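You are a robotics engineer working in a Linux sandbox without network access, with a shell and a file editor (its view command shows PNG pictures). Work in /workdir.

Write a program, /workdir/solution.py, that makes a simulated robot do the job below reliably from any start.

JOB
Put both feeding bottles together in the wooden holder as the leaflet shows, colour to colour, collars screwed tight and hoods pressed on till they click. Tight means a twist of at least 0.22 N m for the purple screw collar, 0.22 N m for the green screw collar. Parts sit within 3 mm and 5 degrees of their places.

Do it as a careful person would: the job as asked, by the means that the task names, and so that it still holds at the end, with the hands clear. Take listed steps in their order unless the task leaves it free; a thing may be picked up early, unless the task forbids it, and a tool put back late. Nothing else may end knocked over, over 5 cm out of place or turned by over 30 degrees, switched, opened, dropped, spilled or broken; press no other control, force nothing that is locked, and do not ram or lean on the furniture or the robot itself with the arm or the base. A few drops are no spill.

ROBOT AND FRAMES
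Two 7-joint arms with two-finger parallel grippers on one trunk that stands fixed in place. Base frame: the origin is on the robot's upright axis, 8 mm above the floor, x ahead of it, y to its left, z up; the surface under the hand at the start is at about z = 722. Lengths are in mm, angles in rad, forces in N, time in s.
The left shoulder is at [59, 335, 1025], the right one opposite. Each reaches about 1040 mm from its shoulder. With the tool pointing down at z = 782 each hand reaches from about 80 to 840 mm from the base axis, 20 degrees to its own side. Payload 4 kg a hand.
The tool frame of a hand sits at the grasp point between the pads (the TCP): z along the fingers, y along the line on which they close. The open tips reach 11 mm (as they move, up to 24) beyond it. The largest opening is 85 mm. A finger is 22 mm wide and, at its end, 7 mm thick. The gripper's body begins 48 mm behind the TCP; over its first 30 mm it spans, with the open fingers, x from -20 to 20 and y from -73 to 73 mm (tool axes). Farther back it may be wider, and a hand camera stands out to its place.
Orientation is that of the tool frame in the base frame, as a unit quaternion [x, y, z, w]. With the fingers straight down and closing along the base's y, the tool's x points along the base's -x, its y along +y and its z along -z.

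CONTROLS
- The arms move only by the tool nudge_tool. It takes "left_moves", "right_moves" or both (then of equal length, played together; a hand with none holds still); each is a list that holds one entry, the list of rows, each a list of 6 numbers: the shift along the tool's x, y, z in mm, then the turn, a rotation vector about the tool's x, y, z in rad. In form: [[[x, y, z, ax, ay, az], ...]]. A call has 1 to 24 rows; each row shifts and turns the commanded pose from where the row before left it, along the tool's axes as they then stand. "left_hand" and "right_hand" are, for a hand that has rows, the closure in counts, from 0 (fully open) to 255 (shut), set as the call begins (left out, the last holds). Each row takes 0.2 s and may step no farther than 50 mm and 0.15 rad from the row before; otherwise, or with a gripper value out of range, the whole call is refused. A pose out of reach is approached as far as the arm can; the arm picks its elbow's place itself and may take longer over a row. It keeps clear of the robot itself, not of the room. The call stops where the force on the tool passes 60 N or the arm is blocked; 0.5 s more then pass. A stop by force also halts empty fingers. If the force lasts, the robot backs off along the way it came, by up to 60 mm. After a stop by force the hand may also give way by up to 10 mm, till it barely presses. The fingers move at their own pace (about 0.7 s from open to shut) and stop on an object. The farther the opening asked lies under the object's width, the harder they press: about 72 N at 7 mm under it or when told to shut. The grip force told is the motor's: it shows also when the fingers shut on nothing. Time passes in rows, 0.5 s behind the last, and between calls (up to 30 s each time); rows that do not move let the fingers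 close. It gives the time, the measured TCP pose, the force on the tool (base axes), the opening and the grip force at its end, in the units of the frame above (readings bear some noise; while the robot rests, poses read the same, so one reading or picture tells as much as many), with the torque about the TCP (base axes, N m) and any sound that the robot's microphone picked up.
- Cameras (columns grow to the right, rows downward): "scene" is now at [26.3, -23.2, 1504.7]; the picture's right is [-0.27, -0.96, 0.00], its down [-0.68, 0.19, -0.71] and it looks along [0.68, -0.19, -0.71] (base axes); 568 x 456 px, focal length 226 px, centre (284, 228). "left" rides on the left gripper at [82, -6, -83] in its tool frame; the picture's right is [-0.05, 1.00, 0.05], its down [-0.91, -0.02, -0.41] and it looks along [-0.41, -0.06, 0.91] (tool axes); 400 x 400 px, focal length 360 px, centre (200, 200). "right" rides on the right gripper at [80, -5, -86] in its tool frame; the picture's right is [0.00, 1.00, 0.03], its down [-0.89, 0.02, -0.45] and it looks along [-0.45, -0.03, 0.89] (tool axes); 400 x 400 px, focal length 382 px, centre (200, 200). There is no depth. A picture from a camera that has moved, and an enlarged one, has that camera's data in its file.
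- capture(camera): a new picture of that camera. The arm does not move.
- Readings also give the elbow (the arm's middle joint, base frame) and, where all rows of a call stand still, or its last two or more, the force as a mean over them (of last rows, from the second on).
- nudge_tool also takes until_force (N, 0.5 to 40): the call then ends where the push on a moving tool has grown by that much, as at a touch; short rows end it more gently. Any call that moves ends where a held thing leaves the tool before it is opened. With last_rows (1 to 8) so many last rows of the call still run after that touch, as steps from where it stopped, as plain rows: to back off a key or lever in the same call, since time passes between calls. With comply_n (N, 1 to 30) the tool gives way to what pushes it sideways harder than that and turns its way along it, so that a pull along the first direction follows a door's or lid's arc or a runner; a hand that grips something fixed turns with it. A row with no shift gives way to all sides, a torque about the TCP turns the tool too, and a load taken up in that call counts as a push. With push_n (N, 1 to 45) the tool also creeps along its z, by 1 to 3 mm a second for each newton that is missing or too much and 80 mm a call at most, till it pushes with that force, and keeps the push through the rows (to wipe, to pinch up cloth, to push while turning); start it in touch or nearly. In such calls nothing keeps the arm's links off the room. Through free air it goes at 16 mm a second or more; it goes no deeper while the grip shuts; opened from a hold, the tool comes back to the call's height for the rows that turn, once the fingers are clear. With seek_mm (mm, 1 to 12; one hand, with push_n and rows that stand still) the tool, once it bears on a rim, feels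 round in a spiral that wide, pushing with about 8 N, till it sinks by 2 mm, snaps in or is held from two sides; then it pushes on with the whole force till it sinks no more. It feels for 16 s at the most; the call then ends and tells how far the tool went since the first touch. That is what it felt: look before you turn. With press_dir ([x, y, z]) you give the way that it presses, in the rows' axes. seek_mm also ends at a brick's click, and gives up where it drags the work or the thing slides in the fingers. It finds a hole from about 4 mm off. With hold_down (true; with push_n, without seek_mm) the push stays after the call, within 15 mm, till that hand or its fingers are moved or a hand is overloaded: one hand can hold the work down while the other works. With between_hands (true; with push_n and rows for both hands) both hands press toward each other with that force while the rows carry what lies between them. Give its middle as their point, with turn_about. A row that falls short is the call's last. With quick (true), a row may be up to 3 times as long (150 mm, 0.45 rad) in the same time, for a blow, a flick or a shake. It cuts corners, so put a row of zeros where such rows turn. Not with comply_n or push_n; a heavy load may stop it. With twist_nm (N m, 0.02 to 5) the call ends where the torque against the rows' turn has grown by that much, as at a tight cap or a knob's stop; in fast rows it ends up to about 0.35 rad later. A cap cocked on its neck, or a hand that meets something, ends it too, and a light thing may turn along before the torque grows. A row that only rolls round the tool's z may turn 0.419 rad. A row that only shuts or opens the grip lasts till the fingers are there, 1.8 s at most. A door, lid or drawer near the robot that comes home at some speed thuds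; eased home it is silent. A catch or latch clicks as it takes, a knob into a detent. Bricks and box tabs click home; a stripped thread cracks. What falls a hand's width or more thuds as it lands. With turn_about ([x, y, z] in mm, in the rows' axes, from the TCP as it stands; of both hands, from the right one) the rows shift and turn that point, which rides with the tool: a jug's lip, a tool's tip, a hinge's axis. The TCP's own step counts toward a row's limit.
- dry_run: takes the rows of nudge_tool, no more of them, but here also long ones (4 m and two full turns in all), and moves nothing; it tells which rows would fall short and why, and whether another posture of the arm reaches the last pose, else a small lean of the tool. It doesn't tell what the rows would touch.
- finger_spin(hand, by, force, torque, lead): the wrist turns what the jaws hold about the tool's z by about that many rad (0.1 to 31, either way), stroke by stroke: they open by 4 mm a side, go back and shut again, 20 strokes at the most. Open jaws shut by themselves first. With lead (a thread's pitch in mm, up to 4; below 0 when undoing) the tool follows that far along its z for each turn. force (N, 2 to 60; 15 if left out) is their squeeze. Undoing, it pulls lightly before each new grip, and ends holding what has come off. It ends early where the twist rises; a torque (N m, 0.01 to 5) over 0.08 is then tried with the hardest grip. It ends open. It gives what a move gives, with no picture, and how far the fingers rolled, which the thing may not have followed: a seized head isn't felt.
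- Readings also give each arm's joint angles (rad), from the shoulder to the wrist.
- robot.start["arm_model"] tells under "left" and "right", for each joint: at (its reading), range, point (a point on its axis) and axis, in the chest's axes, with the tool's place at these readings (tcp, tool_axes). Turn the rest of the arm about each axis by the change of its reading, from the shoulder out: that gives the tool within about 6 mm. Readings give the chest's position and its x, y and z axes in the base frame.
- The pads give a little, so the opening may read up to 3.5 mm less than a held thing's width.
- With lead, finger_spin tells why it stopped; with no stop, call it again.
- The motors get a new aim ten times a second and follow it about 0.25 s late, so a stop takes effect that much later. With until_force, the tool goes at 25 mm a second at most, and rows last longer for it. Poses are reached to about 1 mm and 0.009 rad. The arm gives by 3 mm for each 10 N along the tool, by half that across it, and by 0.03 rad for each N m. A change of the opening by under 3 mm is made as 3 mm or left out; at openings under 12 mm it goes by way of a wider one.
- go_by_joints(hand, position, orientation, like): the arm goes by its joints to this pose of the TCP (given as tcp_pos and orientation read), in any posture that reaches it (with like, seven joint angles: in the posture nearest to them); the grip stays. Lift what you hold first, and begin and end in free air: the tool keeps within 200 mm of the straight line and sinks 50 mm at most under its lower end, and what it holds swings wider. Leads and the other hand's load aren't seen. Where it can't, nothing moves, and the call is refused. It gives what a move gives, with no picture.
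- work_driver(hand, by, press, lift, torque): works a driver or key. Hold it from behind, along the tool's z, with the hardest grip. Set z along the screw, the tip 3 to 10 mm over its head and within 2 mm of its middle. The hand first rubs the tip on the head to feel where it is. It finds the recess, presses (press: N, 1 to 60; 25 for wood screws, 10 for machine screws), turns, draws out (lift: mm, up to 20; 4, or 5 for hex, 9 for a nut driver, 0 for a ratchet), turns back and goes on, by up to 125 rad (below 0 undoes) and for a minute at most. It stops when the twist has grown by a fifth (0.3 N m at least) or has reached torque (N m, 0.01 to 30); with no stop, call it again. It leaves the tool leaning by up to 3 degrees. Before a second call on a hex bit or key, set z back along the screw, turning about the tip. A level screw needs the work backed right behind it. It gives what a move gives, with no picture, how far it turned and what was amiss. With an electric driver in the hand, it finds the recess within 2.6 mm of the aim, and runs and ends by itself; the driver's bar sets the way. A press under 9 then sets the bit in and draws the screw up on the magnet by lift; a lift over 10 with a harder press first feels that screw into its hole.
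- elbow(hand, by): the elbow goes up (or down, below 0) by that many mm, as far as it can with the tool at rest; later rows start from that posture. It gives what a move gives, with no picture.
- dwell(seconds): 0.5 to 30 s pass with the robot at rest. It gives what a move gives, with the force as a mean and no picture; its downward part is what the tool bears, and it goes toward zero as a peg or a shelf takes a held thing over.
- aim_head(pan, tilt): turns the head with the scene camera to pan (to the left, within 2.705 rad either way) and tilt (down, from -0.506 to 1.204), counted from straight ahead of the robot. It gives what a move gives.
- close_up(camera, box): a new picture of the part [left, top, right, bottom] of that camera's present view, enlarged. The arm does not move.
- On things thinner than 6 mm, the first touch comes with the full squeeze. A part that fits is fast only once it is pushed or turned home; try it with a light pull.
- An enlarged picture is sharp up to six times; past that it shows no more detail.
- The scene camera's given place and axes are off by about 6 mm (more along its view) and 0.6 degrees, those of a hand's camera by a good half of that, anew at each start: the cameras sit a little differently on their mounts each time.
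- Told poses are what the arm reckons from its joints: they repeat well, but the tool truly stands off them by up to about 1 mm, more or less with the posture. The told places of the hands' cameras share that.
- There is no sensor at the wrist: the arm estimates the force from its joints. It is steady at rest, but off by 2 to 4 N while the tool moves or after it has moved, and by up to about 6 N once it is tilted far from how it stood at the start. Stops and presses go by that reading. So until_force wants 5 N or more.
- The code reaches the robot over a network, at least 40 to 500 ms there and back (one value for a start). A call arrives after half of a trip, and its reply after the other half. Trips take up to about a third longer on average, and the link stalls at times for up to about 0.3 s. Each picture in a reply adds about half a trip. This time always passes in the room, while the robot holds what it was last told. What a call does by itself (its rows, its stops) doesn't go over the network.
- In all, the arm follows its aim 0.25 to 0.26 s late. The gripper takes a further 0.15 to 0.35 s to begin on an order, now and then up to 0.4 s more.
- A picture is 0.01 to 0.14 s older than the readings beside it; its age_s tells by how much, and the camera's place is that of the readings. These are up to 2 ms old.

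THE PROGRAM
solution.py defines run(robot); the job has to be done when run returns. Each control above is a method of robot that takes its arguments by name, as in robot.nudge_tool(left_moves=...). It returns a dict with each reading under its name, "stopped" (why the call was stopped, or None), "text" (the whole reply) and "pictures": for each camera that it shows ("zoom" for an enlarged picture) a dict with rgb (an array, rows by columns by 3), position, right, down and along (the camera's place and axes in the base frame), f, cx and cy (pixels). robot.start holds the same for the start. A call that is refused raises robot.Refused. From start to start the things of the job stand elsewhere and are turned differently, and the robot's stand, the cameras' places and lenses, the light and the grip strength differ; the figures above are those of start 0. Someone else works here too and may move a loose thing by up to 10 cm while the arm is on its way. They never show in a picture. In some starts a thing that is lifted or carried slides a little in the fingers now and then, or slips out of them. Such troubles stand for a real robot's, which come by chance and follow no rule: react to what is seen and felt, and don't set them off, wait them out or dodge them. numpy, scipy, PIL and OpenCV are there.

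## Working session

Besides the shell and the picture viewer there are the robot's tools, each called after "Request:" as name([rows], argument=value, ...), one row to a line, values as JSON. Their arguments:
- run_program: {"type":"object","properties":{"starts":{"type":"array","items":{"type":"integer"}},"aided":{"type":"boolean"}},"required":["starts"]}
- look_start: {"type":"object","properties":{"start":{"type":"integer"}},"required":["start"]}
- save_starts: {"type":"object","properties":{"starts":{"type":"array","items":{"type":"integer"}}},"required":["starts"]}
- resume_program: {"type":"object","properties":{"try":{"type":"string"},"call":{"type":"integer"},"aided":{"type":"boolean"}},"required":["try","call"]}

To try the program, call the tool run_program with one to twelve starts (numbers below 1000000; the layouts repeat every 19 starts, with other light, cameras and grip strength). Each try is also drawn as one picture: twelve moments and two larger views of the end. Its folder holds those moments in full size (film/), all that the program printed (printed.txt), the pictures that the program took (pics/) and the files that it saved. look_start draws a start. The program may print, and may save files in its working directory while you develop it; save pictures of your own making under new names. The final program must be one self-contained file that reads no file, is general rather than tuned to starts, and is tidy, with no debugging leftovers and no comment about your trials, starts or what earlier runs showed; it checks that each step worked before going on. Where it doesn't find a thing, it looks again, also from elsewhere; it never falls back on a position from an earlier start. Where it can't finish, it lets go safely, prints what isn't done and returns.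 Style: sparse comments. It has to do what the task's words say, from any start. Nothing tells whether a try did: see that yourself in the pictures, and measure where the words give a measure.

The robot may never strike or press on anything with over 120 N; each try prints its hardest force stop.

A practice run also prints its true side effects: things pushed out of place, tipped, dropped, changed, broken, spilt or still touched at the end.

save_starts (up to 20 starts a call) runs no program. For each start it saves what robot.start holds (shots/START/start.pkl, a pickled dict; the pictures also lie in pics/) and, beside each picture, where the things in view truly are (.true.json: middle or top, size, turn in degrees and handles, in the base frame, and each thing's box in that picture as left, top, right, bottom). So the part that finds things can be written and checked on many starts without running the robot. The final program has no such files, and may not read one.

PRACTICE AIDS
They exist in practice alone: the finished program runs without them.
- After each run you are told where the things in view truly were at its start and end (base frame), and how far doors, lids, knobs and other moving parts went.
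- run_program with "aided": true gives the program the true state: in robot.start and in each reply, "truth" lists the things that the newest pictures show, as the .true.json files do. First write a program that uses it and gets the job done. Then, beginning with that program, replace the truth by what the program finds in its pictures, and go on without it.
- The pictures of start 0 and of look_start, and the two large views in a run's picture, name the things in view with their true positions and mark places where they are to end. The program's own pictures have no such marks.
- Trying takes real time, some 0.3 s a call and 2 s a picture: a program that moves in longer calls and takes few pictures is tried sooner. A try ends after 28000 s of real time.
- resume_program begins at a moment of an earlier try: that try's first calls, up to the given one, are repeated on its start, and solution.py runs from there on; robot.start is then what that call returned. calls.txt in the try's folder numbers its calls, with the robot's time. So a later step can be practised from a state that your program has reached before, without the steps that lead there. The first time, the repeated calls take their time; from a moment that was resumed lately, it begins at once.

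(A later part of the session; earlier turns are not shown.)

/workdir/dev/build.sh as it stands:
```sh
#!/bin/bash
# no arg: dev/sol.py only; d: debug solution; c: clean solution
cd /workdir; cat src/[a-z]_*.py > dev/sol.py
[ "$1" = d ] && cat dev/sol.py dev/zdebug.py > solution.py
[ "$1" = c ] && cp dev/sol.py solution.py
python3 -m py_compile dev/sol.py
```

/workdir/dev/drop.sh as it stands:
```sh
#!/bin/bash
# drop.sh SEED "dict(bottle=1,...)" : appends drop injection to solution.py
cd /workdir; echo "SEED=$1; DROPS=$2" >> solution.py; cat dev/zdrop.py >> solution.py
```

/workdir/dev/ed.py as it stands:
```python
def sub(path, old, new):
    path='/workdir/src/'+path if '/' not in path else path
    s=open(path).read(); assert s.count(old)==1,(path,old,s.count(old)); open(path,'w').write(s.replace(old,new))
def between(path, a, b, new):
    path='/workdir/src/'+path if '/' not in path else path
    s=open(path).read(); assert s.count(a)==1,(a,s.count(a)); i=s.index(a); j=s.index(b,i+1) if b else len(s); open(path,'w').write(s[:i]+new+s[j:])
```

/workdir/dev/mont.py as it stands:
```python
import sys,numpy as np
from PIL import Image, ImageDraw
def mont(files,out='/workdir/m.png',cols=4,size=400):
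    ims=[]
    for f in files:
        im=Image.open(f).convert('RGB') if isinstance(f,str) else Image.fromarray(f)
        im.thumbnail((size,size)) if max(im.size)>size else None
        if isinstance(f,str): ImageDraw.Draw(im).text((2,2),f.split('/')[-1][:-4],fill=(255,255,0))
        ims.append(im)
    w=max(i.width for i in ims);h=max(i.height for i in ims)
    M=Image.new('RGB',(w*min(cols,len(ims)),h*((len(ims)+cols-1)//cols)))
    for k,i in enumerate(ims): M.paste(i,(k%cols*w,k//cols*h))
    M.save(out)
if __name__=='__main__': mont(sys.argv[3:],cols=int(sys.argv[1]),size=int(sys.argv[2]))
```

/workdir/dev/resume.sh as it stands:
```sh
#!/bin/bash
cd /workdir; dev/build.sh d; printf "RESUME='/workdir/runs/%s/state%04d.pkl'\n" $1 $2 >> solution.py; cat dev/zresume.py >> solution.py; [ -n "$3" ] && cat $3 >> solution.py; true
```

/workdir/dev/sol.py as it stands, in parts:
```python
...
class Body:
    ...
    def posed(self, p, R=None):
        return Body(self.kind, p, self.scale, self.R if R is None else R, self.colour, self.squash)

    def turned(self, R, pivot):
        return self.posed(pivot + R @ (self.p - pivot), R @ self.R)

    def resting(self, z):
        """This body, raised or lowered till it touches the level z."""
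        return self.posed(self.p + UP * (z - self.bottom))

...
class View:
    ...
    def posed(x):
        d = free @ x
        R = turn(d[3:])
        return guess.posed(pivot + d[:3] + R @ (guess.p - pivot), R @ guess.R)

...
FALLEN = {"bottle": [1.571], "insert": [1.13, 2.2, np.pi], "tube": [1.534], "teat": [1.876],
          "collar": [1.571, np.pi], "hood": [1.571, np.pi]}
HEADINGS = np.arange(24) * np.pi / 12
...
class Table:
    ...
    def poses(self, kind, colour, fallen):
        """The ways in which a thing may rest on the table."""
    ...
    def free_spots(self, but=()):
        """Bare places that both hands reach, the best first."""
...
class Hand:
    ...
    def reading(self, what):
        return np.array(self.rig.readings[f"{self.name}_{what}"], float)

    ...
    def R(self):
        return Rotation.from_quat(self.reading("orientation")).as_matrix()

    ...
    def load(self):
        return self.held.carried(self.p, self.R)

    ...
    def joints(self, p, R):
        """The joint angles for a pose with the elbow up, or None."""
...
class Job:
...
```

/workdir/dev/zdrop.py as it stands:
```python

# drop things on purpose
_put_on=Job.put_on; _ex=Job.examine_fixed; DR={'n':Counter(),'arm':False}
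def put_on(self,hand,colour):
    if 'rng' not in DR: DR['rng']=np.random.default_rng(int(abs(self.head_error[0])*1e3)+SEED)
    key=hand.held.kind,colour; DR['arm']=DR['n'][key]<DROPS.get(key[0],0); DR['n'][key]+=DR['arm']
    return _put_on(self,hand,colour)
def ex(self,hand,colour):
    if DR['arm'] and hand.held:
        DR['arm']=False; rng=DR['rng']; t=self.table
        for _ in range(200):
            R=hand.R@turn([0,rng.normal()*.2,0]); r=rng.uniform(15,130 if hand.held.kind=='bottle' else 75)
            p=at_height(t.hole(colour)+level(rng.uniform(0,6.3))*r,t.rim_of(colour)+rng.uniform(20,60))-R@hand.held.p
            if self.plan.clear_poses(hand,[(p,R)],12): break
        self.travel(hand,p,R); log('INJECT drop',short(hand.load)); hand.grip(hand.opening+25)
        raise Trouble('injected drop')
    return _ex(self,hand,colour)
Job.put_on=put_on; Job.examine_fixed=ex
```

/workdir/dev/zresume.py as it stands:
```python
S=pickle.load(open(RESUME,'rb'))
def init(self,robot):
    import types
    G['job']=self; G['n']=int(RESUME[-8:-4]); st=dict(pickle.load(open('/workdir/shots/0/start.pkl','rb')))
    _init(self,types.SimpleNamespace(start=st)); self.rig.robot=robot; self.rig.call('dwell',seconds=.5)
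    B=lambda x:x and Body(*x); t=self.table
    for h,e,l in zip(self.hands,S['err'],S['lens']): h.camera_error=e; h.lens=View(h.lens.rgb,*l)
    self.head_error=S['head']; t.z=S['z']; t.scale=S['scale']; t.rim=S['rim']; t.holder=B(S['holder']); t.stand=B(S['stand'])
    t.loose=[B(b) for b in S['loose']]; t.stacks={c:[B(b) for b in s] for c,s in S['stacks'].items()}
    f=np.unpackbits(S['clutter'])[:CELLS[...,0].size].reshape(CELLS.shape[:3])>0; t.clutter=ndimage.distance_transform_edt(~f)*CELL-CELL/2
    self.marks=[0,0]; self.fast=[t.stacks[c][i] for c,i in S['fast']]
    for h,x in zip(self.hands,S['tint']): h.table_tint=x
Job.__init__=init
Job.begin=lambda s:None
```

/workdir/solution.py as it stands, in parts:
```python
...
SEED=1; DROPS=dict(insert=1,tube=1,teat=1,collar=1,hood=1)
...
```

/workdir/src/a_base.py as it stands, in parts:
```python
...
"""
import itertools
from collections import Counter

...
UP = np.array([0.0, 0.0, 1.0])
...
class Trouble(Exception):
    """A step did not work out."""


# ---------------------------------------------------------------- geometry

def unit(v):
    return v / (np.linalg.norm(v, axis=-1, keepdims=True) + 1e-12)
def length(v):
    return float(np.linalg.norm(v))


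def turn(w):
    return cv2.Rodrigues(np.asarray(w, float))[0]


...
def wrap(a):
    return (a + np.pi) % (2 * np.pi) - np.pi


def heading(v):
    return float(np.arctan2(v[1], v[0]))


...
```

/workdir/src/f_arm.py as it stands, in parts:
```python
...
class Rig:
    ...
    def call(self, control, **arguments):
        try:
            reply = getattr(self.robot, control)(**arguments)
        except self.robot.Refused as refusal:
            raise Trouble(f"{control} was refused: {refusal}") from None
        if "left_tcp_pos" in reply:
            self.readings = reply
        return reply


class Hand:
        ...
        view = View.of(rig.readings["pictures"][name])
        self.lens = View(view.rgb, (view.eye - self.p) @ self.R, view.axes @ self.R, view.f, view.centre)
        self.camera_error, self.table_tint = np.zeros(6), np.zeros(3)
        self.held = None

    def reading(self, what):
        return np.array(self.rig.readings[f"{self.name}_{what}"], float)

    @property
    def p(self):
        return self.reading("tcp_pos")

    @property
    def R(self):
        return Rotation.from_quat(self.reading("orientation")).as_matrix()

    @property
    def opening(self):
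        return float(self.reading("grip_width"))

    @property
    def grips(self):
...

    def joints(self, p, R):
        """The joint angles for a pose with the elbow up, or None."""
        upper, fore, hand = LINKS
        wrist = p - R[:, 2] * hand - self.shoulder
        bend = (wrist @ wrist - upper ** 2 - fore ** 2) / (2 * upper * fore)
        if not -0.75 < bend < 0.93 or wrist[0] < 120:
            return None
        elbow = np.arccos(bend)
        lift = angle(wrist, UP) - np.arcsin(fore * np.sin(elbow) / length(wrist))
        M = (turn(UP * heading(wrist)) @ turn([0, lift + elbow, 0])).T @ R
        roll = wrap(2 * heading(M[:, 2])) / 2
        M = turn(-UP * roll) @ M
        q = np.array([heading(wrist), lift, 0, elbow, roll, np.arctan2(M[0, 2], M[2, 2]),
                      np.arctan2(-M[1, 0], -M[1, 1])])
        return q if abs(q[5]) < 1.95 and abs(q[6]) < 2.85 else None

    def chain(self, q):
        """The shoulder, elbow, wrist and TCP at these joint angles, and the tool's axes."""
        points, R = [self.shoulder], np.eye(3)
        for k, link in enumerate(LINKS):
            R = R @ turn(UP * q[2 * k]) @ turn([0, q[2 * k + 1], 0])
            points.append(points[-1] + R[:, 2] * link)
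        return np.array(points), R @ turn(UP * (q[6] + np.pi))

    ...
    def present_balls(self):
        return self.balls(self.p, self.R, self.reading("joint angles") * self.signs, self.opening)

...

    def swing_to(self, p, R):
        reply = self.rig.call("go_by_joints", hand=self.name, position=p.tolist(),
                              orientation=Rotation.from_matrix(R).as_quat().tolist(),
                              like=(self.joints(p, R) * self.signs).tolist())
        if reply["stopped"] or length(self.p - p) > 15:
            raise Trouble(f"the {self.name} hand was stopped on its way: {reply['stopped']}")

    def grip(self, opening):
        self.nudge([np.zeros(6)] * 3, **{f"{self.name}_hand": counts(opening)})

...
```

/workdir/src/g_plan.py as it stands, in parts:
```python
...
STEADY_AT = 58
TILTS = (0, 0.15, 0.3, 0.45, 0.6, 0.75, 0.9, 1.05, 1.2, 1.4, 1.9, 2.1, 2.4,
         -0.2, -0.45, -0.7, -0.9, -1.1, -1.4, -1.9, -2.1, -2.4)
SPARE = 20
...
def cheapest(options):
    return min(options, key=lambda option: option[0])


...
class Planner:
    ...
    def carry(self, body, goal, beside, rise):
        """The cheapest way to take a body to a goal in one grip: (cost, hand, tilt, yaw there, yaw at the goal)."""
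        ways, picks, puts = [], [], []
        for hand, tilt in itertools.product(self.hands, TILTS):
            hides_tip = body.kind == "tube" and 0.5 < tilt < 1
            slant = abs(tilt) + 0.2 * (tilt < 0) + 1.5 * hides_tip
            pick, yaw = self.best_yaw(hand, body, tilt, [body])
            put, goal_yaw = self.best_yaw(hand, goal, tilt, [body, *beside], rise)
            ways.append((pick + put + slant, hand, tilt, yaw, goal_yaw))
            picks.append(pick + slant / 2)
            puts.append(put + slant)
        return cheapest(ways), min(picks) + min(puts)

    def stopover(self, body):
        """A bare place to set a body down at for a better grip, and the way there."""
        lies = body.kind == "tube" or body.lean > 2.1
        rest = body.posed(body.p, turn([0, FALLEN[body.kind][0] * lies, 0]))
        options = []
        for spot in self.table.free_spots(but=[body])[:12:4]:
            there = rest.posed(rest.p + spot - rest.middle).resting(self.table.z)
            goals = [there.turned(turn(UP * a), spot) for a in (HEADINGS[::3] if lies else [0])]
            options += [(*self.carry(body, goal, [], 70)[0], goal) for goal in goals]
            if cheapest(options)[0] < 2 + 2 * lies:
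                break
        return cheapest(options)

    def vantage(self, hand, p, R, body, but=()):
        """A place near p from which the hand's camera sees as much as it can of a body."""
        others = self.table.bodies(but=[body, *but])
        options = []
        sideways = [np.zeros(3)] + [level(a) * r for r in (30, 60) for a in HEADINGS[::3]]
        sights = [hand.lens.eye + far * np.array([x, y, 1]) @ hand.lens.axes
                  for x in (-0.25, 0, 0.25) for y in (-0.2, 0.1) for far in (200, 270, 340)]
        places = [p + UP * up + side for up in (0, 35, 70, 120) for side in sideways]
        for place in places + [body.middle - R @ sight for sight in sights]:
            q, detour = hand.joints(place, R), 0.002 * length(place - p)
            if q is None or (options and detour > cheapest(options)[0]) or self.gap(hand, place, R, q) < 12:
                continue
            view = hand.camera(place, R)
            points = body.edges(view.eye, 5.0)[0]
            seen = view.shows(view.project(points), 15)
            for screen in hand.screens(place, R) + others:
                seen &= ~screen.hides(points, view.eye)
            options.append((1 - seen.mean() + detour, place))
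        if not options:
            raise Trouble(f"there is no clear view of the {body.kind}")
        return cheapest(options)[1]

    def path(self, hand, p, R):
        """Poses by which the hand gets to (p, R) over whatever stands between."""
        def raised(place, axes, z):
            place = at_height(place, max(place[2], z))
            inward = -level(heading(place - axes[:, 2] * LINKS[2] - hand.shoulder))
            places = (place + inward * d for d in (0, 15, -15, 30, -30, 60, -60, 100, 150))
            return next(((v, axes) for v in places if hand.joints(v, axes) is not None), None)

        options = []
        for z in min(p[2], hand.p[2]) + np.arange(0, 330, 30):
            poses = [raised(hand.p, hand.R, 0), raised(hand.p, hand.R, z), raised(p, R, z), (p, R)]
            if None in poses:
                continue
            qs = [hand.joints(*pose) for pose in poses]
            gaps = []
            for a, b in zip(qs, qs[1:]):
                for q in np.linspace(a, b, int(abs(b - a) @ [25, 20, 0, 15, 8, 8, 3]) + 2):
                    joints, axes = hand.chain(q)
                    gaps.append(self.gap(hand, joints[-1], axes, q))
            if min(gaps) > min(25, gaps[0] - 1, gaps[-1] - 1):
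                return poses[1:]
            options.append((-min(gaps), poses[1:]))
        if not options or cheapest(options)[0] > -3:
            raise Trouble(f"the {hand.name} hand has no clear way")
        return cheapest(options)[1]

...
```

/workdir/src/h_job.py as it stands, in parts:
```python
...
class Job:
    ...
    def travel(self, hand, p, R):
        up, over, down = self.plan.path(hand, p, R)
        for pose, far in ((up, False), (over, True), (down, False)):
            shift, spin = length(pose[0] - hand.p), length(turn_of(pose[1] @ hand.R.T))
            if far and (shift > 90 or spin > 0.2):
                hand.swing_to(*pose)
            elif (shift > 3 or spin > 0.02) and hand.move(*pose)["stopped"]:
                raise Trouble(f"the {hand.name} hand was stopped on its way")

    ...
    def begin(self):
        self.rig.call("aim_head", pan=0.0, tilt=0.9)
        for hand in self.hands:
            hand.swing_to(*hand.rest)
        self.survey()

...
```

```bash
cd /workdir; W=140 dev/lg 030_start5 70 215 "INJECT|TROUBLE|hunt|pick|fit insert|carry ->.*inf|grip" | awk '!(/carry/ && c++>0)' | head -40; echo; W=140 dev/lg 030_start6 150 291 "INJECT|TROUBLE|hunt|pick|put_on|set_down|carry" | tail -9
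```

```text
77 t=164 pick right insert/[541.4 44.1 738.4]^0.00 1.31 0
82 fit insert 0.77 p [540.28 44.73 737.8 ] moved [-1.1 0.61 -0.64] lean 0.000 ERR (([-0.72, -0.27, 0.16]), 0)
87 fit insert 0.84 p [540. 44.49 737.54] moved [-0.29 -0.24 -0.27] lean 0.001 ERR (([-1.01, -0.51, -0.11]), 0)
91 grip -> right asked 14.0 got 20.4 F 50
95 INJECT drop insert/[542.9 -114.3 892.5]^0.19
96 TROUBLE in put_on injected drop
109 t=205 pick left insert/[563.5 -24. 757.4]^2.20 -3.14 -1.40
114 fit insert 0.76 p [563.29 -23.38 758.12] moved [-0.2 0.59 0.7 ] lean 2.204 ERR (([0.51, -0.07, 1.59]), 127)
119 fit insert 0.80 p [562.92 -23.38 757.67] moved [-0.4 0.01 -0.16] lean 2.202 ERR (([0.14, -0.05, 1.14]), 127)
123 grip -> left asked 14.0 got 32.0 F 83
124 TROUBLE in pick the fingers missed the insert
135 t=247 pick right insert/[558.5 -35.1 757.4]^2.20 6.28 1.90
139 fit insert 0.72 p [557.75 -34.89 756.69] moved [-0.76 0.16 -0.73] lean 2.210 ERR (([-0.84, -0.3 , 0.11]), 127)
144 fit insert 0.76 p [558.1 -35.24 756.36] moved [0.38 -0.44 -0.4 ] lean 2.204 ERR (([-0.5 , -0.61, -0.18]), 127)
146 grip -> right asked 26.3 got 33.2 F 43
151 fit insert 0.82 p [493.37 -5.8 788.97] moved [-0.46 0.64 -0.79] lean 1.124 ERR (([0.33, 1.18, -0.99]), 65)
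157 t=288 pick left insert/[493.9 -6.4 750.3]^1.13 6.28 0.45
162 fit insert 0.85 p [482.26 -13.12 737.63] moved [-11.67 -6.76 -12.67] lean 0.016 ERR (([-0.67, 0.02, -0.01]), 0)
162 t=300 pick right insert/[483.2 -12.1 738.4]^0.00 0.52 0
166 fit insert 0.75 p [482.57 -12.44 737.73] moved [-0.64 -0.34 -0.63] lean 0.001 ERR (([-0.44, 0.56, 0.08]), 0)
169 fit insert 0.85 p [482.22 -12.76 737.58] moved [-0.35 -0.31 -0.15] lean 0.001 ERR (([-0.79, 0.25, -0.07]), 0)
173 grip -> right asked 14.0 got 20.4 F 47
178 fit insert 0.77 p [566.74 -123.69 884.06] moved [-0.35 -0.04 0.18] lean 0.002 ERR (([-0.25, 0.33, -0.59]), 0)
185 fit insert 0.75 p [581.94 -118.1 854.09] moved [0.28 0.43 -0.35] lean 0.003 ERR (([-0.09, -0.09, -0.55]), 0)
185 t=336 pick right insert/[451.1 -296.6 738.4]^0.00 0.00 0
189 fit insert 0.74 p [450.75 -296.31 737.71] moved [-0.39 0.27 -0.74] lean 0.001 ERR (([-0.25, 0.69, 0.06]), 0)
194 fit insert 0.86 p [450.72 -296.17 737.18] moved [-0.04 0.14 -0.53] lean 0.001 ERR (([-0.29, 0.83, -0.46]), 0)
196 grip -> right asked 14.0 got 20.7 F 53
202 INJECT drop insert/[513.9 -171.3 889. ]^0.39
203 TROUBLE in put_on injected drop
215 t=374 pick right insert/[518.5 -164. 738.4]^0.00 0.00 0.15

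267 carry -> ((1.28 left -0.70 3.14 3.93) 0.55)
267 t=540 pick left tube/[724.4 28.9 725.1]^1.53 3.14 -0.70
279 t=566 put_on left green
281 TROUBLE in put_on go_by_joints was refused: it found no way there; nothing moved
283 TROUBLE in recover go_by_joints was refused: it found no way there; nothing moved
285 TROUBLE in put_aside go_by_joints was refused: it found no way there; nothing moved
287 TROUBLE in put_aside go_by_joints was refused: it found no way there; nothing moved
289 TROUBLE in put_aside go_by_joints was refused: it found no way there; nothing moved
291 TROUBLE in put_aside go_by_joints was refused: it found no way there; nothing moved
```

```bash
cd /workdir; W=150 dev/lg 030_start5 215 262 "INJECT|TROUBLE|hunt ->|pick|fit insert|carry" | awk '!(/inf/ && c++>2)' | head -16; echo; W=170 dev/lg 030_start6 267 281 | tail -8; cat > dev/x5.py <<'E'
def run(robot):
    job=Job(robot); h=job.hands[0]
    print(h.p,h.R.ravel(),h.reading('joint angles')*h.signs,h.joints(h.p,h.R))
    print([j['range'] for j in pickle.load(open('/workdir/shots/0/start.pkl','rb'))['arm_model']['left']['joints']])
E
python3 - <<'E'
import pickle; m=pickle.load(open('/workdir/shots/0/start.pkl','rb'))['arm_model']['left']; print([j['range'] for j in m['joints']])
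E
dev/resume.sh 030_start6 $(ls runs/030_start6/state* | tail -1 | grep -o '[1-9][0-9]*.pkl' | tr -d .pkl) dev/x5.py
```

```text
215 carry -> ((2.79 right 0.15 0.00 0.26) 2.68)
215 t=374 pick right insert/[518.5 -164. 738.4]^0.00 0.00 0.15
219 fit insert 0.75 p [516.56 -162.91 756.39] moved [-1.96 1.08 17.95] lean 3.141 ERR (([-0.43, 0.09, 0.03]), 180)
219 carry -> ((inf left 0 0.00 0.00) 2.59)
219 carry -> ((inf left 0 0.00 3.14) 3.43)
219 carry -> ((inf left 0 0.00 3.14) 3.34)
219 TROUBLE in add the insert is out of reach
229 carry -> ((2.77 right 0.15 0.00 0.26) 2.65)
229 t=391 pick right insert/[518.5 -163.9 738.4]^0.00 0.00 0.15
232 fit insert 0.73 p [516.31 -162.98 756.34] moved [-2.16 0.91 17.9 ] lean 3.141 ERR (([-0.69, 0.02, -0.01]), 180)
232 TROUBLE in add the insert is out of reach
245 fit insert 0.80 p [517.06 -163.01 756.45] moved [-8.14 1.15 -0.49] lean 3.133 ERR (([0.13, -0.05, 0.1 ]), 180)
245 hunt -> insert/[517.1 -163. 756.5]^3.13:0.80
245 TROUBLE in add the insert is out of reach
255 carry -> ((2.79 right 0.15 0.00 0.26) 2.68)
255 t=430 pick right insert/[518.5 -163.9 738.4]^0.00 0.00 0.15

267 t=540 pick left tube/[724.4 28.9 725.1]^1.53 3.14 -0.70
271 fit tube 0.80 p [723.01 29.33 725.02] moved [-1.42 0.38 -0.03] lean 1.518 ERR (([-0.21, 1.06, 0.75]), 88)
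273 lower -> short 0.0 off [0.57 0.23] F [0.5 -1.3 -1.5]
274 fit tube 0.82 p [723.12 28.85 725.31] moved [-0.22 -0.4 0.09] lean 1.534 ERR (([-0.12, 0.64, 0.2 ]), 88)
278 grip -> left asked 8.5 got 13.5 F 45
279 t=566 put_on left green
281 TROUBLE in put_on go_by_joints was refused: it found no way there; nothing moved
281 t=571 recover TrueTraceback (most recent call last):
  File "<stdin>", line 1, in <module>
KeyError: 'joints'
```

Request:
resume_program(try="030_start6", call=280)

```text
start 6: the program crashed; ended at 573 s after 1 calls; force stops 0; side effects: fb tube0 is still touched; picture: runs/031_start6/film.png
truly, at the start (base frame, mm): bottle holder middle [605.0, -58.0, 740.0], turned -171.0 degrees; purple feeding bottle middle [504.0, 461.0, 784.0], turned -8.0 degrees; vent insert middle [463.0, 113.0, 732.0], turned 160.0 degrees; vent tube middle [629.0, 451.0, 779.0], turned -43.0 degrees; latex teat middle [616.0, 135.0, 745.0], turned 94.0 degrees; green feeding bottle middle [569.0, -302.0, 784.0], turned 152.0 degrees; vent insert middle [653.0, -181.0, 732.0], turned -28.0 degrees; vent tube middle [628.0, 399.0, 779.0], turned 32.0 degrees; latex teat middle [718.0, -238.0, 745.0], turned 155.0 degrees; purple screw collar middle [491.0, 260.0, 731.0], turned -28.0 degrees; purple bottle hood middle [619.0, 268.0, 749.0], turned -35.0 degrees; green screw collar middle [636.0, -315.0, 731.0], turned -73.0 degrees; green bottle hood middle [686.0, 264.0, 749.0], turned 60.0 degrees; tube stand middle [628.0, 425.0, 740.0], turned -91.0 degrees
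truly, at the end (base frame, mm): bottle holder middle [606.0, -58.0, 740.0], turned -171.0 degrees; purple feeding bottle middle [658.0, -51.0, 795.0], turned -53.0 degrees; vent insert middle [658.0, -51.0, 860.0], turned 107.0 degrees; vent tube middle [672.0, 41.0, 1083.0], turned 74.0 degrees; latex teat middle [616.0, 135.0, 745.0], turned 94.0 degrees; green feeding bottle middle [554.0, -67.0, 795.0], turned -180.0 degrees; vent insert middle [555.0, -66.0, 860.0], turned -137.0 degrees; vent tube middle [658.0, -51.0, 829.0], turned 2.0 degrees; latex teat middle [718.0, -238.0, 745.0], turned 155.0 degrees; purple screw collar middle [491.0, 260.0, 731.0], turned -28.0 degrees; purple bottle hood middle [619.0, 268.0, 749.0], turned -35.0 degrees; green screw collar middle [636.0, -315.0, 731.0], turned -73.0 degrees; green bottle hood middle [686.0, 264.0, 749.0], turned 60.0 degrees
[ 605.7   56.2 1102.2] [ 0.65 -0.22  0.72 -0.15 -0.97 -0.17  0.74  0.   -0.67] [-0.42  0.26 -0.23  1.72 -2.35 -0.49  2.17] [-0.6   0.24  0.    1.73  0.67  0.45 -0.88]
Traceback (most recent call last):
  File "solution.py", line 1951, in run
    print([j['range'] for j in pickle.load(open('/workdir/shots/0/start.pkl','rb'))['arm_model']['left']['joints']])
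                               ~~~~~~~~~~~~~~~~~~~~~~~~~~~~~~~~~~~~~~~~~~~~~~~~~~~~~~~~~~~~~~~~~~~~~~~~~^^^^^^^^^^
KeyError: 'joints'
```

```bash
cd /workdir/dev; W=120 ./lg 030_start6 70 267 "INJECT|TROUBLE|hunt|pick|set_down|seated" | sed 's/t=[0-9]* //'; python3 - <<'E'
import pickle; m=pickle.load(open('/workdir/shots/0/start.pkl','rb'))['arm_model']['left']; print(m['range'])
from ed import *
J='h_job.py'; A='f_arm.py'; P='g_plan.py'
sub(A,'''    def joints(self, p, R):
        """The joint angles for a pose with the elbow up, or None."""
''','''    def joints(self, p, R, like=np.zeros(7)):
        """The joint angles for a pose with the elbow up and the forearm rolled as in `like`, or None."""
''')
sub(A,'''        roll = wrap(2 * heading(M[:, 2])) / 2
''','''        roll = like[4] + wrap(2 * (heading(M[:, 2]) - like[4])) / 2
''')
sub(A,"        return q if abs(q[5]) < 1.95 and abs(q[6]) < 2.85 else None","        return q if abs(q[5]) < 1.95 and (abs(q[6]) < 2.85 or like.any()) else None")
sub(A,'''    @property
    def opening(self):''','''    @property
    def q(self):
        return self.reading("joint angles") * self.signs

    @property
    def opening(self):''')
sub(A,'self.R, self.reading("joint angles") * self.signs, self.opening','self.R, self.q, self.opening')
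between(A,'    def swing_to(self','    def grip(self','''    def swing_to(self, p, R, q):
        """Goes by the joints to a pose and a posture; in several legs if it is refused in one."""
        def leg(place, axes, posture):
            reply = self.rig.call("go_by_joints", hand=self.name, position=place.tolist(),
                                  orientation=Rotation.from_matrix(axes).as_quat().tolist(),
                                  like=(posture * self.signs).tolist())
            if reply["stopped"] or length(self.p - place) > 15:
                raise Trouble(f"the {self.name} hand was stopped on its way: {reply['stopped']}")

        try:
            leg(p, R, q)
        except Refusal:
            for between in np.linspace(self.q, q, 6)[1:-1]:
                joints, axes = self.chain(between)
                with contextlib.suppress(Refusal):
                    leg(joints[-1], axes, between)
            leg(p, R, q)

''')
sub(A,'raise Trouble(f"{control} was refused','raise Refusal(f"{control} was refused')
sub('a_base.py','import itertools\n','import contextlib\nimport itertools\n')
sub('a_base.py','''    """A step did not work out."""
''','''    """A step did not work out."""


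class Refusal(Trouble):
    """The robot would not carry out a call."""
''')
sub(J,'hand.swing_to(*hand.rest)','hand.swing_to(*hand.rest, hand.joints(*hand.rest))')
sub(J,'up, over, down = self.plan.path(hand, p, R)','up, over, down, posture = self.plan.path(hand, p, R)')
sub(J,'hand.swing_to(*pose)','hand.swing_to(*pose, posture)')
sub(P,'"""Poses by which the hand gets to (p, R) over whatever stands between."""','"""Three poses by which the hand gets to (p, R) over whatever stands between, and its posture at the second."""')
sub(P,'''            qs = [hand.joints(*pose) for pose in poses]
''','''            qs = [hand.joints(*pose, like) for pose, like in zip(poses, [hand.q] * 2 + [hand.joints(p, R)] * 2)]
''')
sub(P,'''                return poses[1:]
            options.append((-min(gaps), poses[1:]))
''','''                return *poses[1:], qs[2]
            options.append((-min(gaps), (*poses[1:], qs[2])))
''')
sub(P,'            if None in poses:\n','            if None in poses or hand.joints(p, R) is None:\n')
sub(P,'1.9, 2.1, 2.4,\n','1.9, 2.1, 2.4, 2.75, np.pi,\n')
sub(P,'-2.1, -2.4)','-2.1, -2.4, -2.75)')
sub(P,'''        for hand, tilt in itertools.product(self.hands, TILTS):
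''','''        for hand, tilt in itertools.product(self.hands, [t for t in TILTS if (abs(t) > 1.7) == (body.lean > 2.05)]):
''')
between(P,'    def stopover(self','    def vantage(self','''    def stopover(self, body):
        """A bare place to set a body down at for a better grip, as upright as can be, and the way there."""
        options = []
        for lean in [0] * (body.kind != "tube" and body.lean < 2.05) + FALLEN[body.kind]:
            rest = body.posed(body.p, turn([0, lean, 0]))
            for spot in self.table.free_spots(but=[body])[:12:4]:
                there = rest.posed(rest.p + spot - rest.middle).resting(self.table.z)
                goals = [there.turned(turn(UP * a), spot) for a in (HEADINGS[::3] if 0 < lean < 3 else [0])]
                options += [(*self.carry(body, goal, [], 70)[0], goal) for goal in goals]
                if cheapest(options)[0] < 2 + 2 * body.lean:
                    return cheapest(options)
            if cheapest(options)[0] < 10:
                break
        return cheapest(options)

''')
E
./build.sh
```

```text
94 seated -> True
94 pick right insert/[462.4 113.5 720.7]^0.00 0.79 0
114 INJECT drop insert/[656.1 -27.6 891.9]^0.65
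115 TROUBLE in put_on injected drop
127 seated -> True
127 pick left insert/[651.1 155.5 720.7]^0.00 0.52 0.15
151 seated -> True
151 pick right insert/[653.7 -182.4 720.7]^0.00 0.26 0
166 INJECT drop insert/[557.6 -100.1 903.6]^0.18
167 TROUBLE in put_on injected drop
179 seated -> True
179 pick right insert/[581.1 -272.7 720.7]^0.00 0.00 0
206 seated -> True
206 pick left tube/[631.9 454.3 726.9]^0.00 0.79 0.30
223 INJECT drop tube/[686.9 -29.7 924.6]^0.05
224 TROUBLE in put_on injected drop
236 seated -> True
236 pick left tube/[630.6 402.1 726.9]^0.00 0.00 0.30
267 seated -> True
267 pick left tube/[724.4 28.9 725.1]^1.53 3.14 -0.70
[[-3.05433, 3.05433], [-2.19911, 2.19911], [-3.05433, 3.05433], [0.03491, 2.53073], [-3.05433, 3.05433], [-2.04204, 2.04204], [-3.05433, 3.05433]]
```

```bash
cd /workdir/dev; python3 - <<'E'
from ed import *
sub('g_plan.py','for lean in [0] * (body.kind != "tube" and body.lean < 2.05) + FALLEN[body.kind]:','for lean in [0.95 * (body.lean > 2.05)] * (body.kind != "tube") + FALLEN[body.kind]:')
sub('/workdir/dev/zdrop.py',"DR['arm']=DR['n'][key]<DROPS.get(key[0],0); DR['n'][key]+=DR['arm']","DR['arm']=DR['n'][key]<1 and DR['rng'].random()<DROPS.get(key[0],0); DR['n'][key]+=1")
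E
./build.sh d; ./drop.sh 1 "dict(bottle=.3,insert=.5,tube=.6,teat=.8,collar=.8,hood=.8)"
```

```text
(no output)
```

Request:
run_program(starts=[5,6,7,1], aided=true)

```text
start 5: the program ran to its end; ended at 528 s after 300 calls; force stops 0; side effects: none; picture: runs/032_start5/film.png
truly, at the start (base frame, mm): bottle holder middle [577.0, -165.0, 755.0], turned -96.0 degrees; purple feeding bottle middle [826.0, 186.0, 795.0], turned 74.0 degrees; vent insert middle [541.0, 45.0, 747.0], turned -25.0 degrees; vent tube middle [713.0, 236.0, 791.0], turned 14.0 degrees; latex teat middle [511.0, 92.0, 760.0], turned -84.0 degrees; green feeding bottle middle [436.0, -475.0, 795.0], turned -138.0 degrees; vent insert middle [451.0, -297.0, 747.0], turned 121.0 degrees; vent tube middle [725.0, 191.0, 791.0], turned 168.0 degrees; latex teat middle [608.0, -297.0, 760.0], turned 142.0 degrees; purple screw collar middle [578.0, 255.0, 747.0], turned -128.0 degrees; purple bottle hood middle [724.0, 75.0, 763.0], turned 81.0 degrees; green screw collar middle [448.0, -129.0, 747.0], turned 115.0 degrees; green bottle hood middle [533.0, -429.0, 763.0], turned -18.0 degrees; leaflet middle [829.0, -216.0, 867.0], turned -79.0 degrees; tube stand middle [719.0, 213.0, 755.0], turned -76.0 degrees
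truly, at the end (base frame, mm): bottle holder middle [577.0, -165.0, 755.0], turned -96.0 degrees; purple feeding bottle middle [581.0, -117.0, 805.0], turned 43.0 degrees; vent insert middle [597.0, -272.0, 754.0], turned 88.0 degrees; vent tube middle [713.0, 236.0, 791.0], turned 14.0 degrees; latex teat middle [511.0, 92.0, 760.0], turned -84.0 degrees; green feeding bottle middle [572.0, -211.0, 805.0], turned -93.0 degrees; vent insert middle [581.0, -117.0, 864.0], turned 151.0 degrees; vent tube middle [725.0, 191.0, 791.0], turned 168.0 degrees; latex teat middle [609.0, -299.0, 760.0], turned 141.0 degrees; purple screw collar middle [578.0, 255.0, 747.0], turned -128.0 degrees; purple bottle hood middle [724.0, 75.0, 763.0], turned 81.0 degrees; green screw collar middle [448.0, -129.0, 747.0], turned 115.0 degrees; green bottle hood middle [533.0, -429.0, 763.0], turned -18.0 degrees
While placing the insert of the purple bottle: injected drop
While placing the insert of the green bottle: the insert is not where it was seen
While placing the insert of the green bottle: the insert is out of reach
While placing the insert of the green bottle: injected drop
While placing the insert of the green bottle: the insert is out of reach
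While placing the insert of the green bottle: the insert is out of reach
While placing the insert of the green bottle: the insert is not where it was seen
While placing the insert of the green bottle: the insert is out of reach
While placing the insert of the green bottle: the insert is out of reach
Not done: placing the insert of the green bottle, fastening the insert of the green bottle, placing the tube of the purple bottle, fastening the tube of the purple bottle, placing the tube of the green bottle, fastening the tube of the green bottle, placing the teat of the purple bottle, fastening the teat of the purple bottle, placing the teat of the green bottle, fastening the teat of the green bottle, placing the purple collar, fastening the purple collar, placing the green collar, fastening the green collar, placing the purple hood, fastening the purple hood, placing the green hood, fastening the green hood
real 552 cpu 127

start 6: the program ran to its end; ended at 585 s after 300 calls; force stops 0; side effects: none; picture: runs/032_start6/film.png
truly, at the start (base frame, mm): bottle holder middle [605.0, -58.0, 740.0], turned -171.0 degrees; purple feeding bottle middle [504.0, 461.0, 784.0], turned -8.0 degrees; vent insert middle [463.0, 113.0, 732.0], turned 160.0 degrees; vent tube middle [629.0, 451.0, 779.0], turned -43.0 degrees; latex teat middle [616.0, 135.0, 745.0], turned 94.0 degrees; green feeding bottle middle [569.0, -302.0, 784.0], turned 152.0 degrees; vent insert middle [653.0, -181.0, 732.0], turned -28.0 degrees; vent tube middle [628.0, 399.0, 779.0], turned 32.0 degrees; latex teat middle [718.0, -238.0, 745.0], turned 155.0 degrees; purple screw collar middle [491.0, 260.0, 731.0], turned -28.0 degrees; purple bottle hood middle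 [619.0, 268.0, 749.0], turned -35.0 degrees; green screw collar middle [636.0, -315.0, 731.0], turned -73.0 degrees; green bottle hood middle [686.0, 264.0, 749.0], turned 60.0 degrees; tube stand middle [628.0, 425.0, 740.0], turned -91.0 degrees
truly, at the end (base frame, mm): bottle holder middle [605.0, -59.0, 740.0], turned -171.0 degrees; purple feeding bottle middle [656.0, -51.0, 795.0], turned -52.0 degrees; vent insert middle [656.0, -51.0, 860.0], turned 106.0 degrees; vent tube middle [813.0, -30.0, 727.0], turned 99.0 degrees; latex teat middle [618.0, 143.0, 745.0], turned 96.0 degrees; green feeding bottle middle [553.0, -67.0, 795.0], turned -178.0 degrees; vent insert middle [553.0, -66.0, 862.0], turned -14.0 degrees; vent tube middle [656.0, -51.0, 829.0], turned 0.0 degrees; latex teat middle [718.0, -238.0, 745.0], turned 155.0 degrees; purple screw collar middle [491.0, 260.0, 731.0], turned -28.0 degrees; purple bottle hood middle [619.0, 268.0, 749.0], turned -35.0 degrees; green screw collar middle [636.0, -315.0, 731.0], turned -73.0 degrees; green bottle hood middle [686.0, 264.0, 749.0], turned 60.0 degrees; tube stand middle [629.0, 425.0, 740.0], turned -91.0 degrees
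While placing the insert of the purple bottle: injected drop
While placing the tube of the purple bottle: injected drop
While placing the tube of the green bottle: the tube is out of reach
While placing the tube of the green bottle: the tube is out of reach
While placing the tube of the green bottle: the tube is out of reach
While placing the tube of the green bottle: the tube is out of reach
While placing the tube of the green bottle: the tube is out of reach
While placing the tube of the green bottle: the tube is out of reach
While placing the tube of the green bottle: the tube is out of reach
While placing the tube of the green bottle: the tube is out of reach
Not done: placing the tube of the green bottle, fastening the tube of the green bottle, placing the teat of the purple bottle, fastening the teat of the purple bottle, placing the teat of the green bottle, fastening the teat of the green bottle, placing the purple collar, fastening the purple collar, placing the green collar, fastening the green collar, placing the purple hood, fastening the purple hood, placing the green hood, fastening the green hood
real 551 cpu 66

start 7: the program ran to its end; ended at 500 s after 267 calls; force stops 0; side effects: none; picture: runs/032_start7/film.png
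truly, at the start (base frame, mm): bottle holder middle [710.0, -30.0, 748.0], turned 74.0 degrees; purple feeding bottle middle [620.0, -275.0, 792.0], turned -118.0 degrees; vent insert middle [652.0, -529.0, 739.0], turned 89.0 degrees; vent tube middle [703.0, 216.0, 787.0], turned 163.0 degrees; latex teat middle [538.0, -273.0, 753.0], turned -83.0 degrees; green feeding bottle middle [874.0, 154.0, 792.0], turned -2.0 degrees; vent insert middle [525.0, -404.0, 739.0], turned -24.0 degrees; vent tube middle [699.0, 163.0, 787.0], turned 150.0 degrees; latex teat middle [482.0, -206.0, 753.0], turned -178.0 degrees; purple screw collar middle [790.0, -219.0, 739.0], turned -127.0 degrees; purple bottle hood middle [623.0, 65.0, 757.0], turned -27.0 degrees; green screw collar middle [530.0, 162.0, 739.0], turned 133.0 degrees; green bottle hood middle [486.0, -522.0, 757.0], turned -72.0 degrees
truly, at the end (base frame, mm): bottle holder middle [712.0, -28.0, 748.0], turned 73.0 degrees; purple feeding bottle middle [727.0, 23.0, 803.0], turned -70.0 degrees; vent insert middle [652.0, -529.0, 739.0], turned 89.0 degrees; vent tube middle [703.0, 216.0, 787.0], turned 163.0 degrees; latex teat middle [538.0, -273.0, 753.0], turned -83.0 degrees; green feeding bottle middle [810.0, -169.0, 756.0], turned 76.0 degrees; vent insert middle [525.0, -404.0, 739.0], turned -24.0 degrees; vent tube middle [699.0, 163.0, 787.0], turned 150.0 degrees; latex teat middle [482.0, -206.0, 753.0], turned -178.0 degrees; purple screw collar middle [790.0, -219.0, 739.0], turned -127.0 degrees; purple bottle hood middle [623.0, 65.0, 757.0], turned -27.0 degrees; green screw collar middle [530.0, 162.0, 739.0], turned 133.0 degrees; green bottle hood middle [486.0, -522.0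, 757.0], turned -72.0 degrees
While placing the purple bottle: the bottle does not go into its seat
While placing the purple bottle: the bottle does not go into its seat
While placing the green bottle: injected drop
While placing the green bottle: the bottle is out of reach
While placing the green bottle: the bottle is out of reach
While placing the green bottle: the bottle is out of reach
While placing the green bottle: the bottle is out of reach
While placing the green bottle: the bottle is out of reach
While placing the green bottle: the bottle is out of reach
While placing the green bottle: the bottle is out of reach
Not done: placing the green bottle, placing the insert of the purple bottle, fastening the insert of the purple bottle, placing the insert of the green bottle, fastening the insert of the green bottle, placing the tube of the purple bottle, fastening the tube of the purple bottle, placing the tube of the green bottle, fastening the tube of the green bottle, placing the teat of the purple bottle, fastening the teat of the purple bottle, placing the teat of the green bottle, fastening the teat of the green bottle, placing the purple collar, fastening the purple collar, placing the green collar, fastening the green collar, placing the purple hood, fastening the purple hood, placing the green hood, fastening the green hood
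real 564 cpu 83

start 1: the program ran to its end; ended at 549 s after 222 calls; force stops 0; side effects: none; picture: runs/032_start1/film.png
truly, at the start (base frame, mm): bottle holder middle [652.0, -223.0, 741.0], turned 103.0 degrees; purple feeding bottle middle [846.0, -485.0, 782.0], turned -159.0 degrees; vent insert middle [539.0, 9.0, 734.0], turned -45.0 degrees; vent tube middle [783.0, 205.0, 777.0], turned -17.0 degrees; latex teat middle [747.0, -266.0, 746.0], turned -39.0 degrees; green feeding bottle middle [636.0, 215.0, 782.0], turned 92.0 degrees; vent insert middle [542.0, -391.0, 734.0], turned 79.0 degrees; vent tube middle [758.0, 165.0, 777.0], turned 129.0 degrees; latex teat middle [498.0, 281.0, 746.0], turned 151.0 degrees; purple screw collar middle [475.0, 73.0, 733.0], turned -77.0 degrees; purple bottle hood middle [656.0, 0.0, 750.0], turned -172.0 degrees; green screw collar middle [462.0, -345.0, 733.0], turned -68.0 degrees; green bottle hood middle [605.0, 347.0, 750.0], turned 25.0 degrees; tube stand middle [771.0, 185.0, 741.0], turned -122.0 degrees
truly, at the end (base frame, mm): bottle holder middle [652.0, -223.0, 741.0], turned 103.0 degrees; purple feeding bottle middle [846.0, -485.0, 782.0], turned -159.0 degrees; vent insert middle [539.0, 9.0, 734.0], turned -45.0 degrees; vent tube middle [783.0, 205.0, 777.0], turned -17.0 degrees; green feeding bottle middle [619.0, -219.0, 816.0], turned 46.0 degrees; vent insert middle [542.0, -391.0, 734.0], turned 79.0 degrees; vent tube middle [758.0, 165.0, 777.0], turned 129.0 degrees; latex teat middle [498.0, 281.0, 746.0], turned 151.0 degrees; purple screw collar middle [475.0, 73.0, 733.0], turned -77.0 degrees; purple bottle hood middle [656.0, 0.0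, 750.0], turned -172.0 degrees; green screw collar middle [462.0, -345.0, 733.0], turned -68.0 degrees; green bottle hood middle [605.0, 347.0, 750.0], turned 25.0 degrees
While placing the green bottle: injected drop
While placing the green bottle: the bottle is out of reach
While placing the green bottle: the bottle is not where it was seen
While placing the green bottle: the bottle is not where it was seen
While placing the green bottle: the bottle is not where it was seen
While placing the green bottle: the bottle is out of reach
While placing the green bottle: the bottle is out of reach
While placing the green bottle: the bottle is out of reach
Not done: placing the green bottle, placing the purple bottle, placing the insert of the green bottle, fastening the insert of the green bottle, placing the insert of the purple bottle, fastening the insert of the purple bottle, placing the tube of the green bottle, fastening the tube of the green bottle, placing the tube of the purple bottle, fastening the tube of the purple bottle, placing the teat of the green bottle, fastening the teat of the green bottle, placing the teat of the purple bottle, fastening the teat of the purple bottle, placing the green collar, fastening the green collar, placing the purple collar, fastening the purple collar, placing the green hood, fastening the green hood, placing the purple hood, fastening the purple hood
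real 610 cpu 212
```

```bash
cd /workdir; W=150 dev/lg 032_start7 28 62 "pick|fit|lower|put_on" | head -14; W=150 dev/lg 032_start7 62 200 "pick|put_on|seated|fit bottle" | tail -12; python3 dev/mont.py 5 300 $(ls runs/032_start7/f00[4-5]*_bottle.png | head -1) $(ls runs/032_start7/f0*_bottle.png | tail -1) $(ls runs/032_start1/f0*_bottle.png | tail -1) $(ls runs/032_start5/f0*_insert.png | tail -1) $(ls runs/032_start6/f0*_tube.png | tail -1)
```

```text
29 fit insert 0.80 p [526.22 -403.14 728.62] moved [-17.66 3.44 -44.11] lean 0.001 ERR (([1.21, 0.86, 0.13]), 0)
31 fit insert 0.79 p [524.38 -403.21 730.5 ] moved [0.08 -9.35 -31.89] lean 0.001 ERR (([-0.6 , 0.78, 1.97]), 0)
31 t=102 pick right bottle/purple[620.5 -274.6 729.3]^0.00 6.02 0.30
35 fit bottle 0.70 p [619.35 -274.19 730.06] moved [-1.19 0.36 0.73] lean 0.001 ERR (([-0.67, 0.75, 1.76]), 0)
38 lower -> short -0.7 off [-0.36 -0.3 ] F [2.4 0.5 0.6]
39 fit bottle 0.62 p [619.09 -274.26 729.79] moved [-0.27 -0.06 -0.24] lean 0.002 ERR (([-0.86, 0.62, 1.49]), 0)
44 t=132 put_on right purple
46 fit holder 0.74 p [709.67 -28.46 728.96] moved [0.59 1.01 -0.37] lean 0.000 ERR (([-0.34, 1.53, -0.24]), 0)
47 fit bottle 0.60 p [636.98 15.84 905.01] moved [0.28 0.7 0.32] lean 0.006 ERR (([0.04, 0.44, 0.71]), 0)
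53 lower -> short 25.3 off [-0.04 -0.4 ] F [0.4 -1. 0.2]
56 fit holder 0.74 p [709.61 -28.65 728.89] moved [-0.05 -0.19 -0.44] lean 0.001 ERR (([-0.39, 1.34, -0.31]), 0)
57 fit bottle 0.60 p [638.11 17.15 904.55] moved [0.37 -0.14 -1.05] lean 0.002 ERR (([0.21, 0.17, 1.25]), 0)
144 t=278 pick left bottle/purple[540.8 -0.8 729.3]^0.00 5.76 0.15
147 fit bottle 0.62 p [541.01 -1. 729.96] moved [0.17 -0.19 0.65] lean 0.002 ERR (([0.02, -0.1 , 1.67]), 0)
152 fit bottle 0.59 p [541.23 -1.27 730.26] moved [0.2 -0.29 0.37] lean 0.003 ERR (([0.37, -0.42, 1.96]), 0)
155 t=306 put_on left purple
158 fit bottle 0.54 p [681.62 -19.14 824.11] moved [-0.67 -0.29 0.85] lean 0.006 ERR (([0.77, -0.48, 1.81]), 0)
170 fit bottle 0.59 p [725.87 21.69 738.41] moved [0.58 -0.9 -1.36] lean 0.016 ERR (([-0.17, -0.98, -0.89]), 0)
170 seated -> True
170 t=330 pick left bottle/green[874.9 155.1 729.3]^0.00 6.02 0.45
175 fit bottle 0.58 p [874.93 166.15 730.95] moved [-0.01 11.01 1.62] lean 0.133 ERR (([0.51, 3.73, 2.1 ]), 0)
181 fit bottle 0.43 p [874.29 154.13 730.42] moved [-0.14 0.06 1.29] lean 0.004 ERR (([0.34, -0.11, 2.12]), 0)
184 t=358 put_on left green
189 TROUBLE in put_on injected drop
```

View /workdir/m.png

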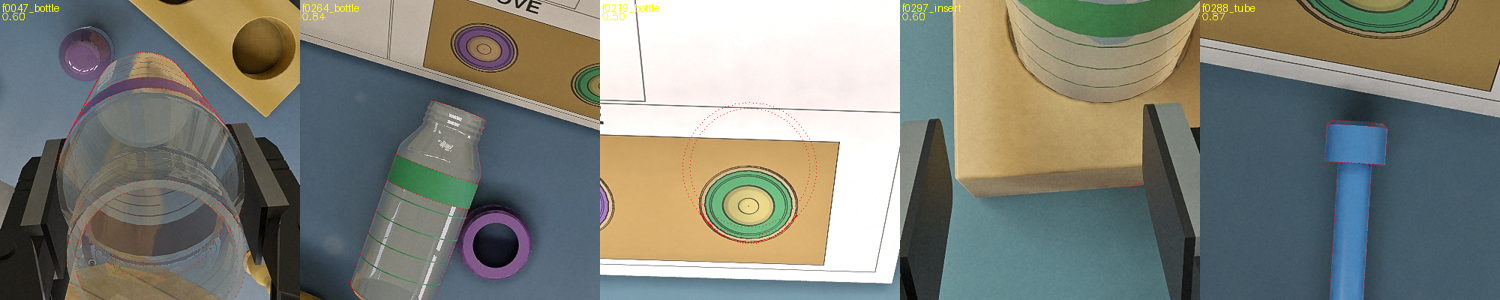

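```bash
cd /workdir; W=140 dev/lg 032_start1 48 125 "INJECT|TROUBLE|hunt ->|pick|fit bottle|seated" | sed 's/t=[0-9]* //' | head -12; echo;  W=140 dev/lg 032_start5 95 235 "INJECT|TROUBLE|hunt ->|pick|fit insert.*\), [1-9][0-9]+\)|fit insert 0.[0-5]" | sed 's/t=[0-9]* //; s/moved [^]]*\]//' | head -24
```

```text
48 TROUBLE in put_on injected drop
60 fit bottle 0.35 p [657.63 -270.9 738.39] moved [-5.28 0.29 4.91] lean 0.104 ERR (([44.64, -51.9 , -20. ]), 0)
60 seated -> False
73 fit bottle 0.75 p [844.43 -294.69 834.2 ] moved [78.43 -48.54 -116.89] lean 2.746 ERR (([7.94, 170.12, -1.26]), 0)
73 hunt -> bottle/green[844.4 -294.7 834.2]^2.75:0.75
73 TROUBLE in add the bottle is out of reach
85 fit bottle 0.35 p [659.29 -276.88 738.36] moved [-3.48 -5.6 4.89] lean 0.111 ERR (([45.52, -54.15, -20.07]), 0)
85 seated -> False
96 fit bottle 0.54 p [851.8 -317.78 839.04] moved [33.28 -8.03 -1.02] lean 3.042 ERR (([11.46, 166. , -0.6 ]), 0)
96 hunt -> bottle/green[851.8 -317.8 839. ]^3.04:0.54
96 pick right bottle/green[851.8 -317.8 839. ]^3.04 5.24 -1.90
101 fit bottle 0.39 p [837.59 -334.58 836.76] moved [-14.22 -16.8 -2.28] lean 2.828 ERR (([-2.57, 167.28, -0.35]), 0)

95 TROUBLE in put_on injected drop
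107 fit insert 0.37 p [583.2 -110.1 849.77]  lean 0.623 ERR (([-7.19, 58.48, 76.37]), 0)
109 pick right insert/[451.1 -296.6 738.4]^0.00 0.00 0
147 hunt -> insert/[590.6 -173.8 771.6]^0.00:0.82
147 pick right insert/[590.6 -173.8 771.6]^0.00 4.45 0.15
155 fit insert 0.00 p [590.57 -173.88 771.41]  lean 0.003 ERR (([-0.45, 0.1 , -0.24]), 0)
155 TROUBLE in pick the insert is not where it was seen
169 fit insert 0.38 p [573.18 -208.92 852.79]  lean 0.441 ERR (([-14.53, -37.18, 80.25]), 0)
182 hunt -> insert/[571.9 -138.4 788.7]^1.46:0.77
182 TROUBLE in add the insert is out of reach
194 fit insert 0.39 p [572.3 -208.35 852.57]  lean 0.548 ERR (([-14.64, -37.04, 79.55]), 0)
199 hunt -> insert/[590.5 -173.8 771.8]^0.00:0.81
199 pick right insert/[590.5 -173.8 771.8]^0.00 2.09 0
216 INJECT drop insert/[595.3 -266.6 894.1]^0.06
217 TROUBLE in put_on injected drop
229 pick right insert/[604.6 -275.8 738.4]^0.00 4.97 -0.20
233 fit insert 0.86 p [604.26 -268.05 748.89]  lean 1.117 ERR (([-0.25, 0.18, -1.01]), 64)
233 TROUBLE in add the insert is out of reach
```

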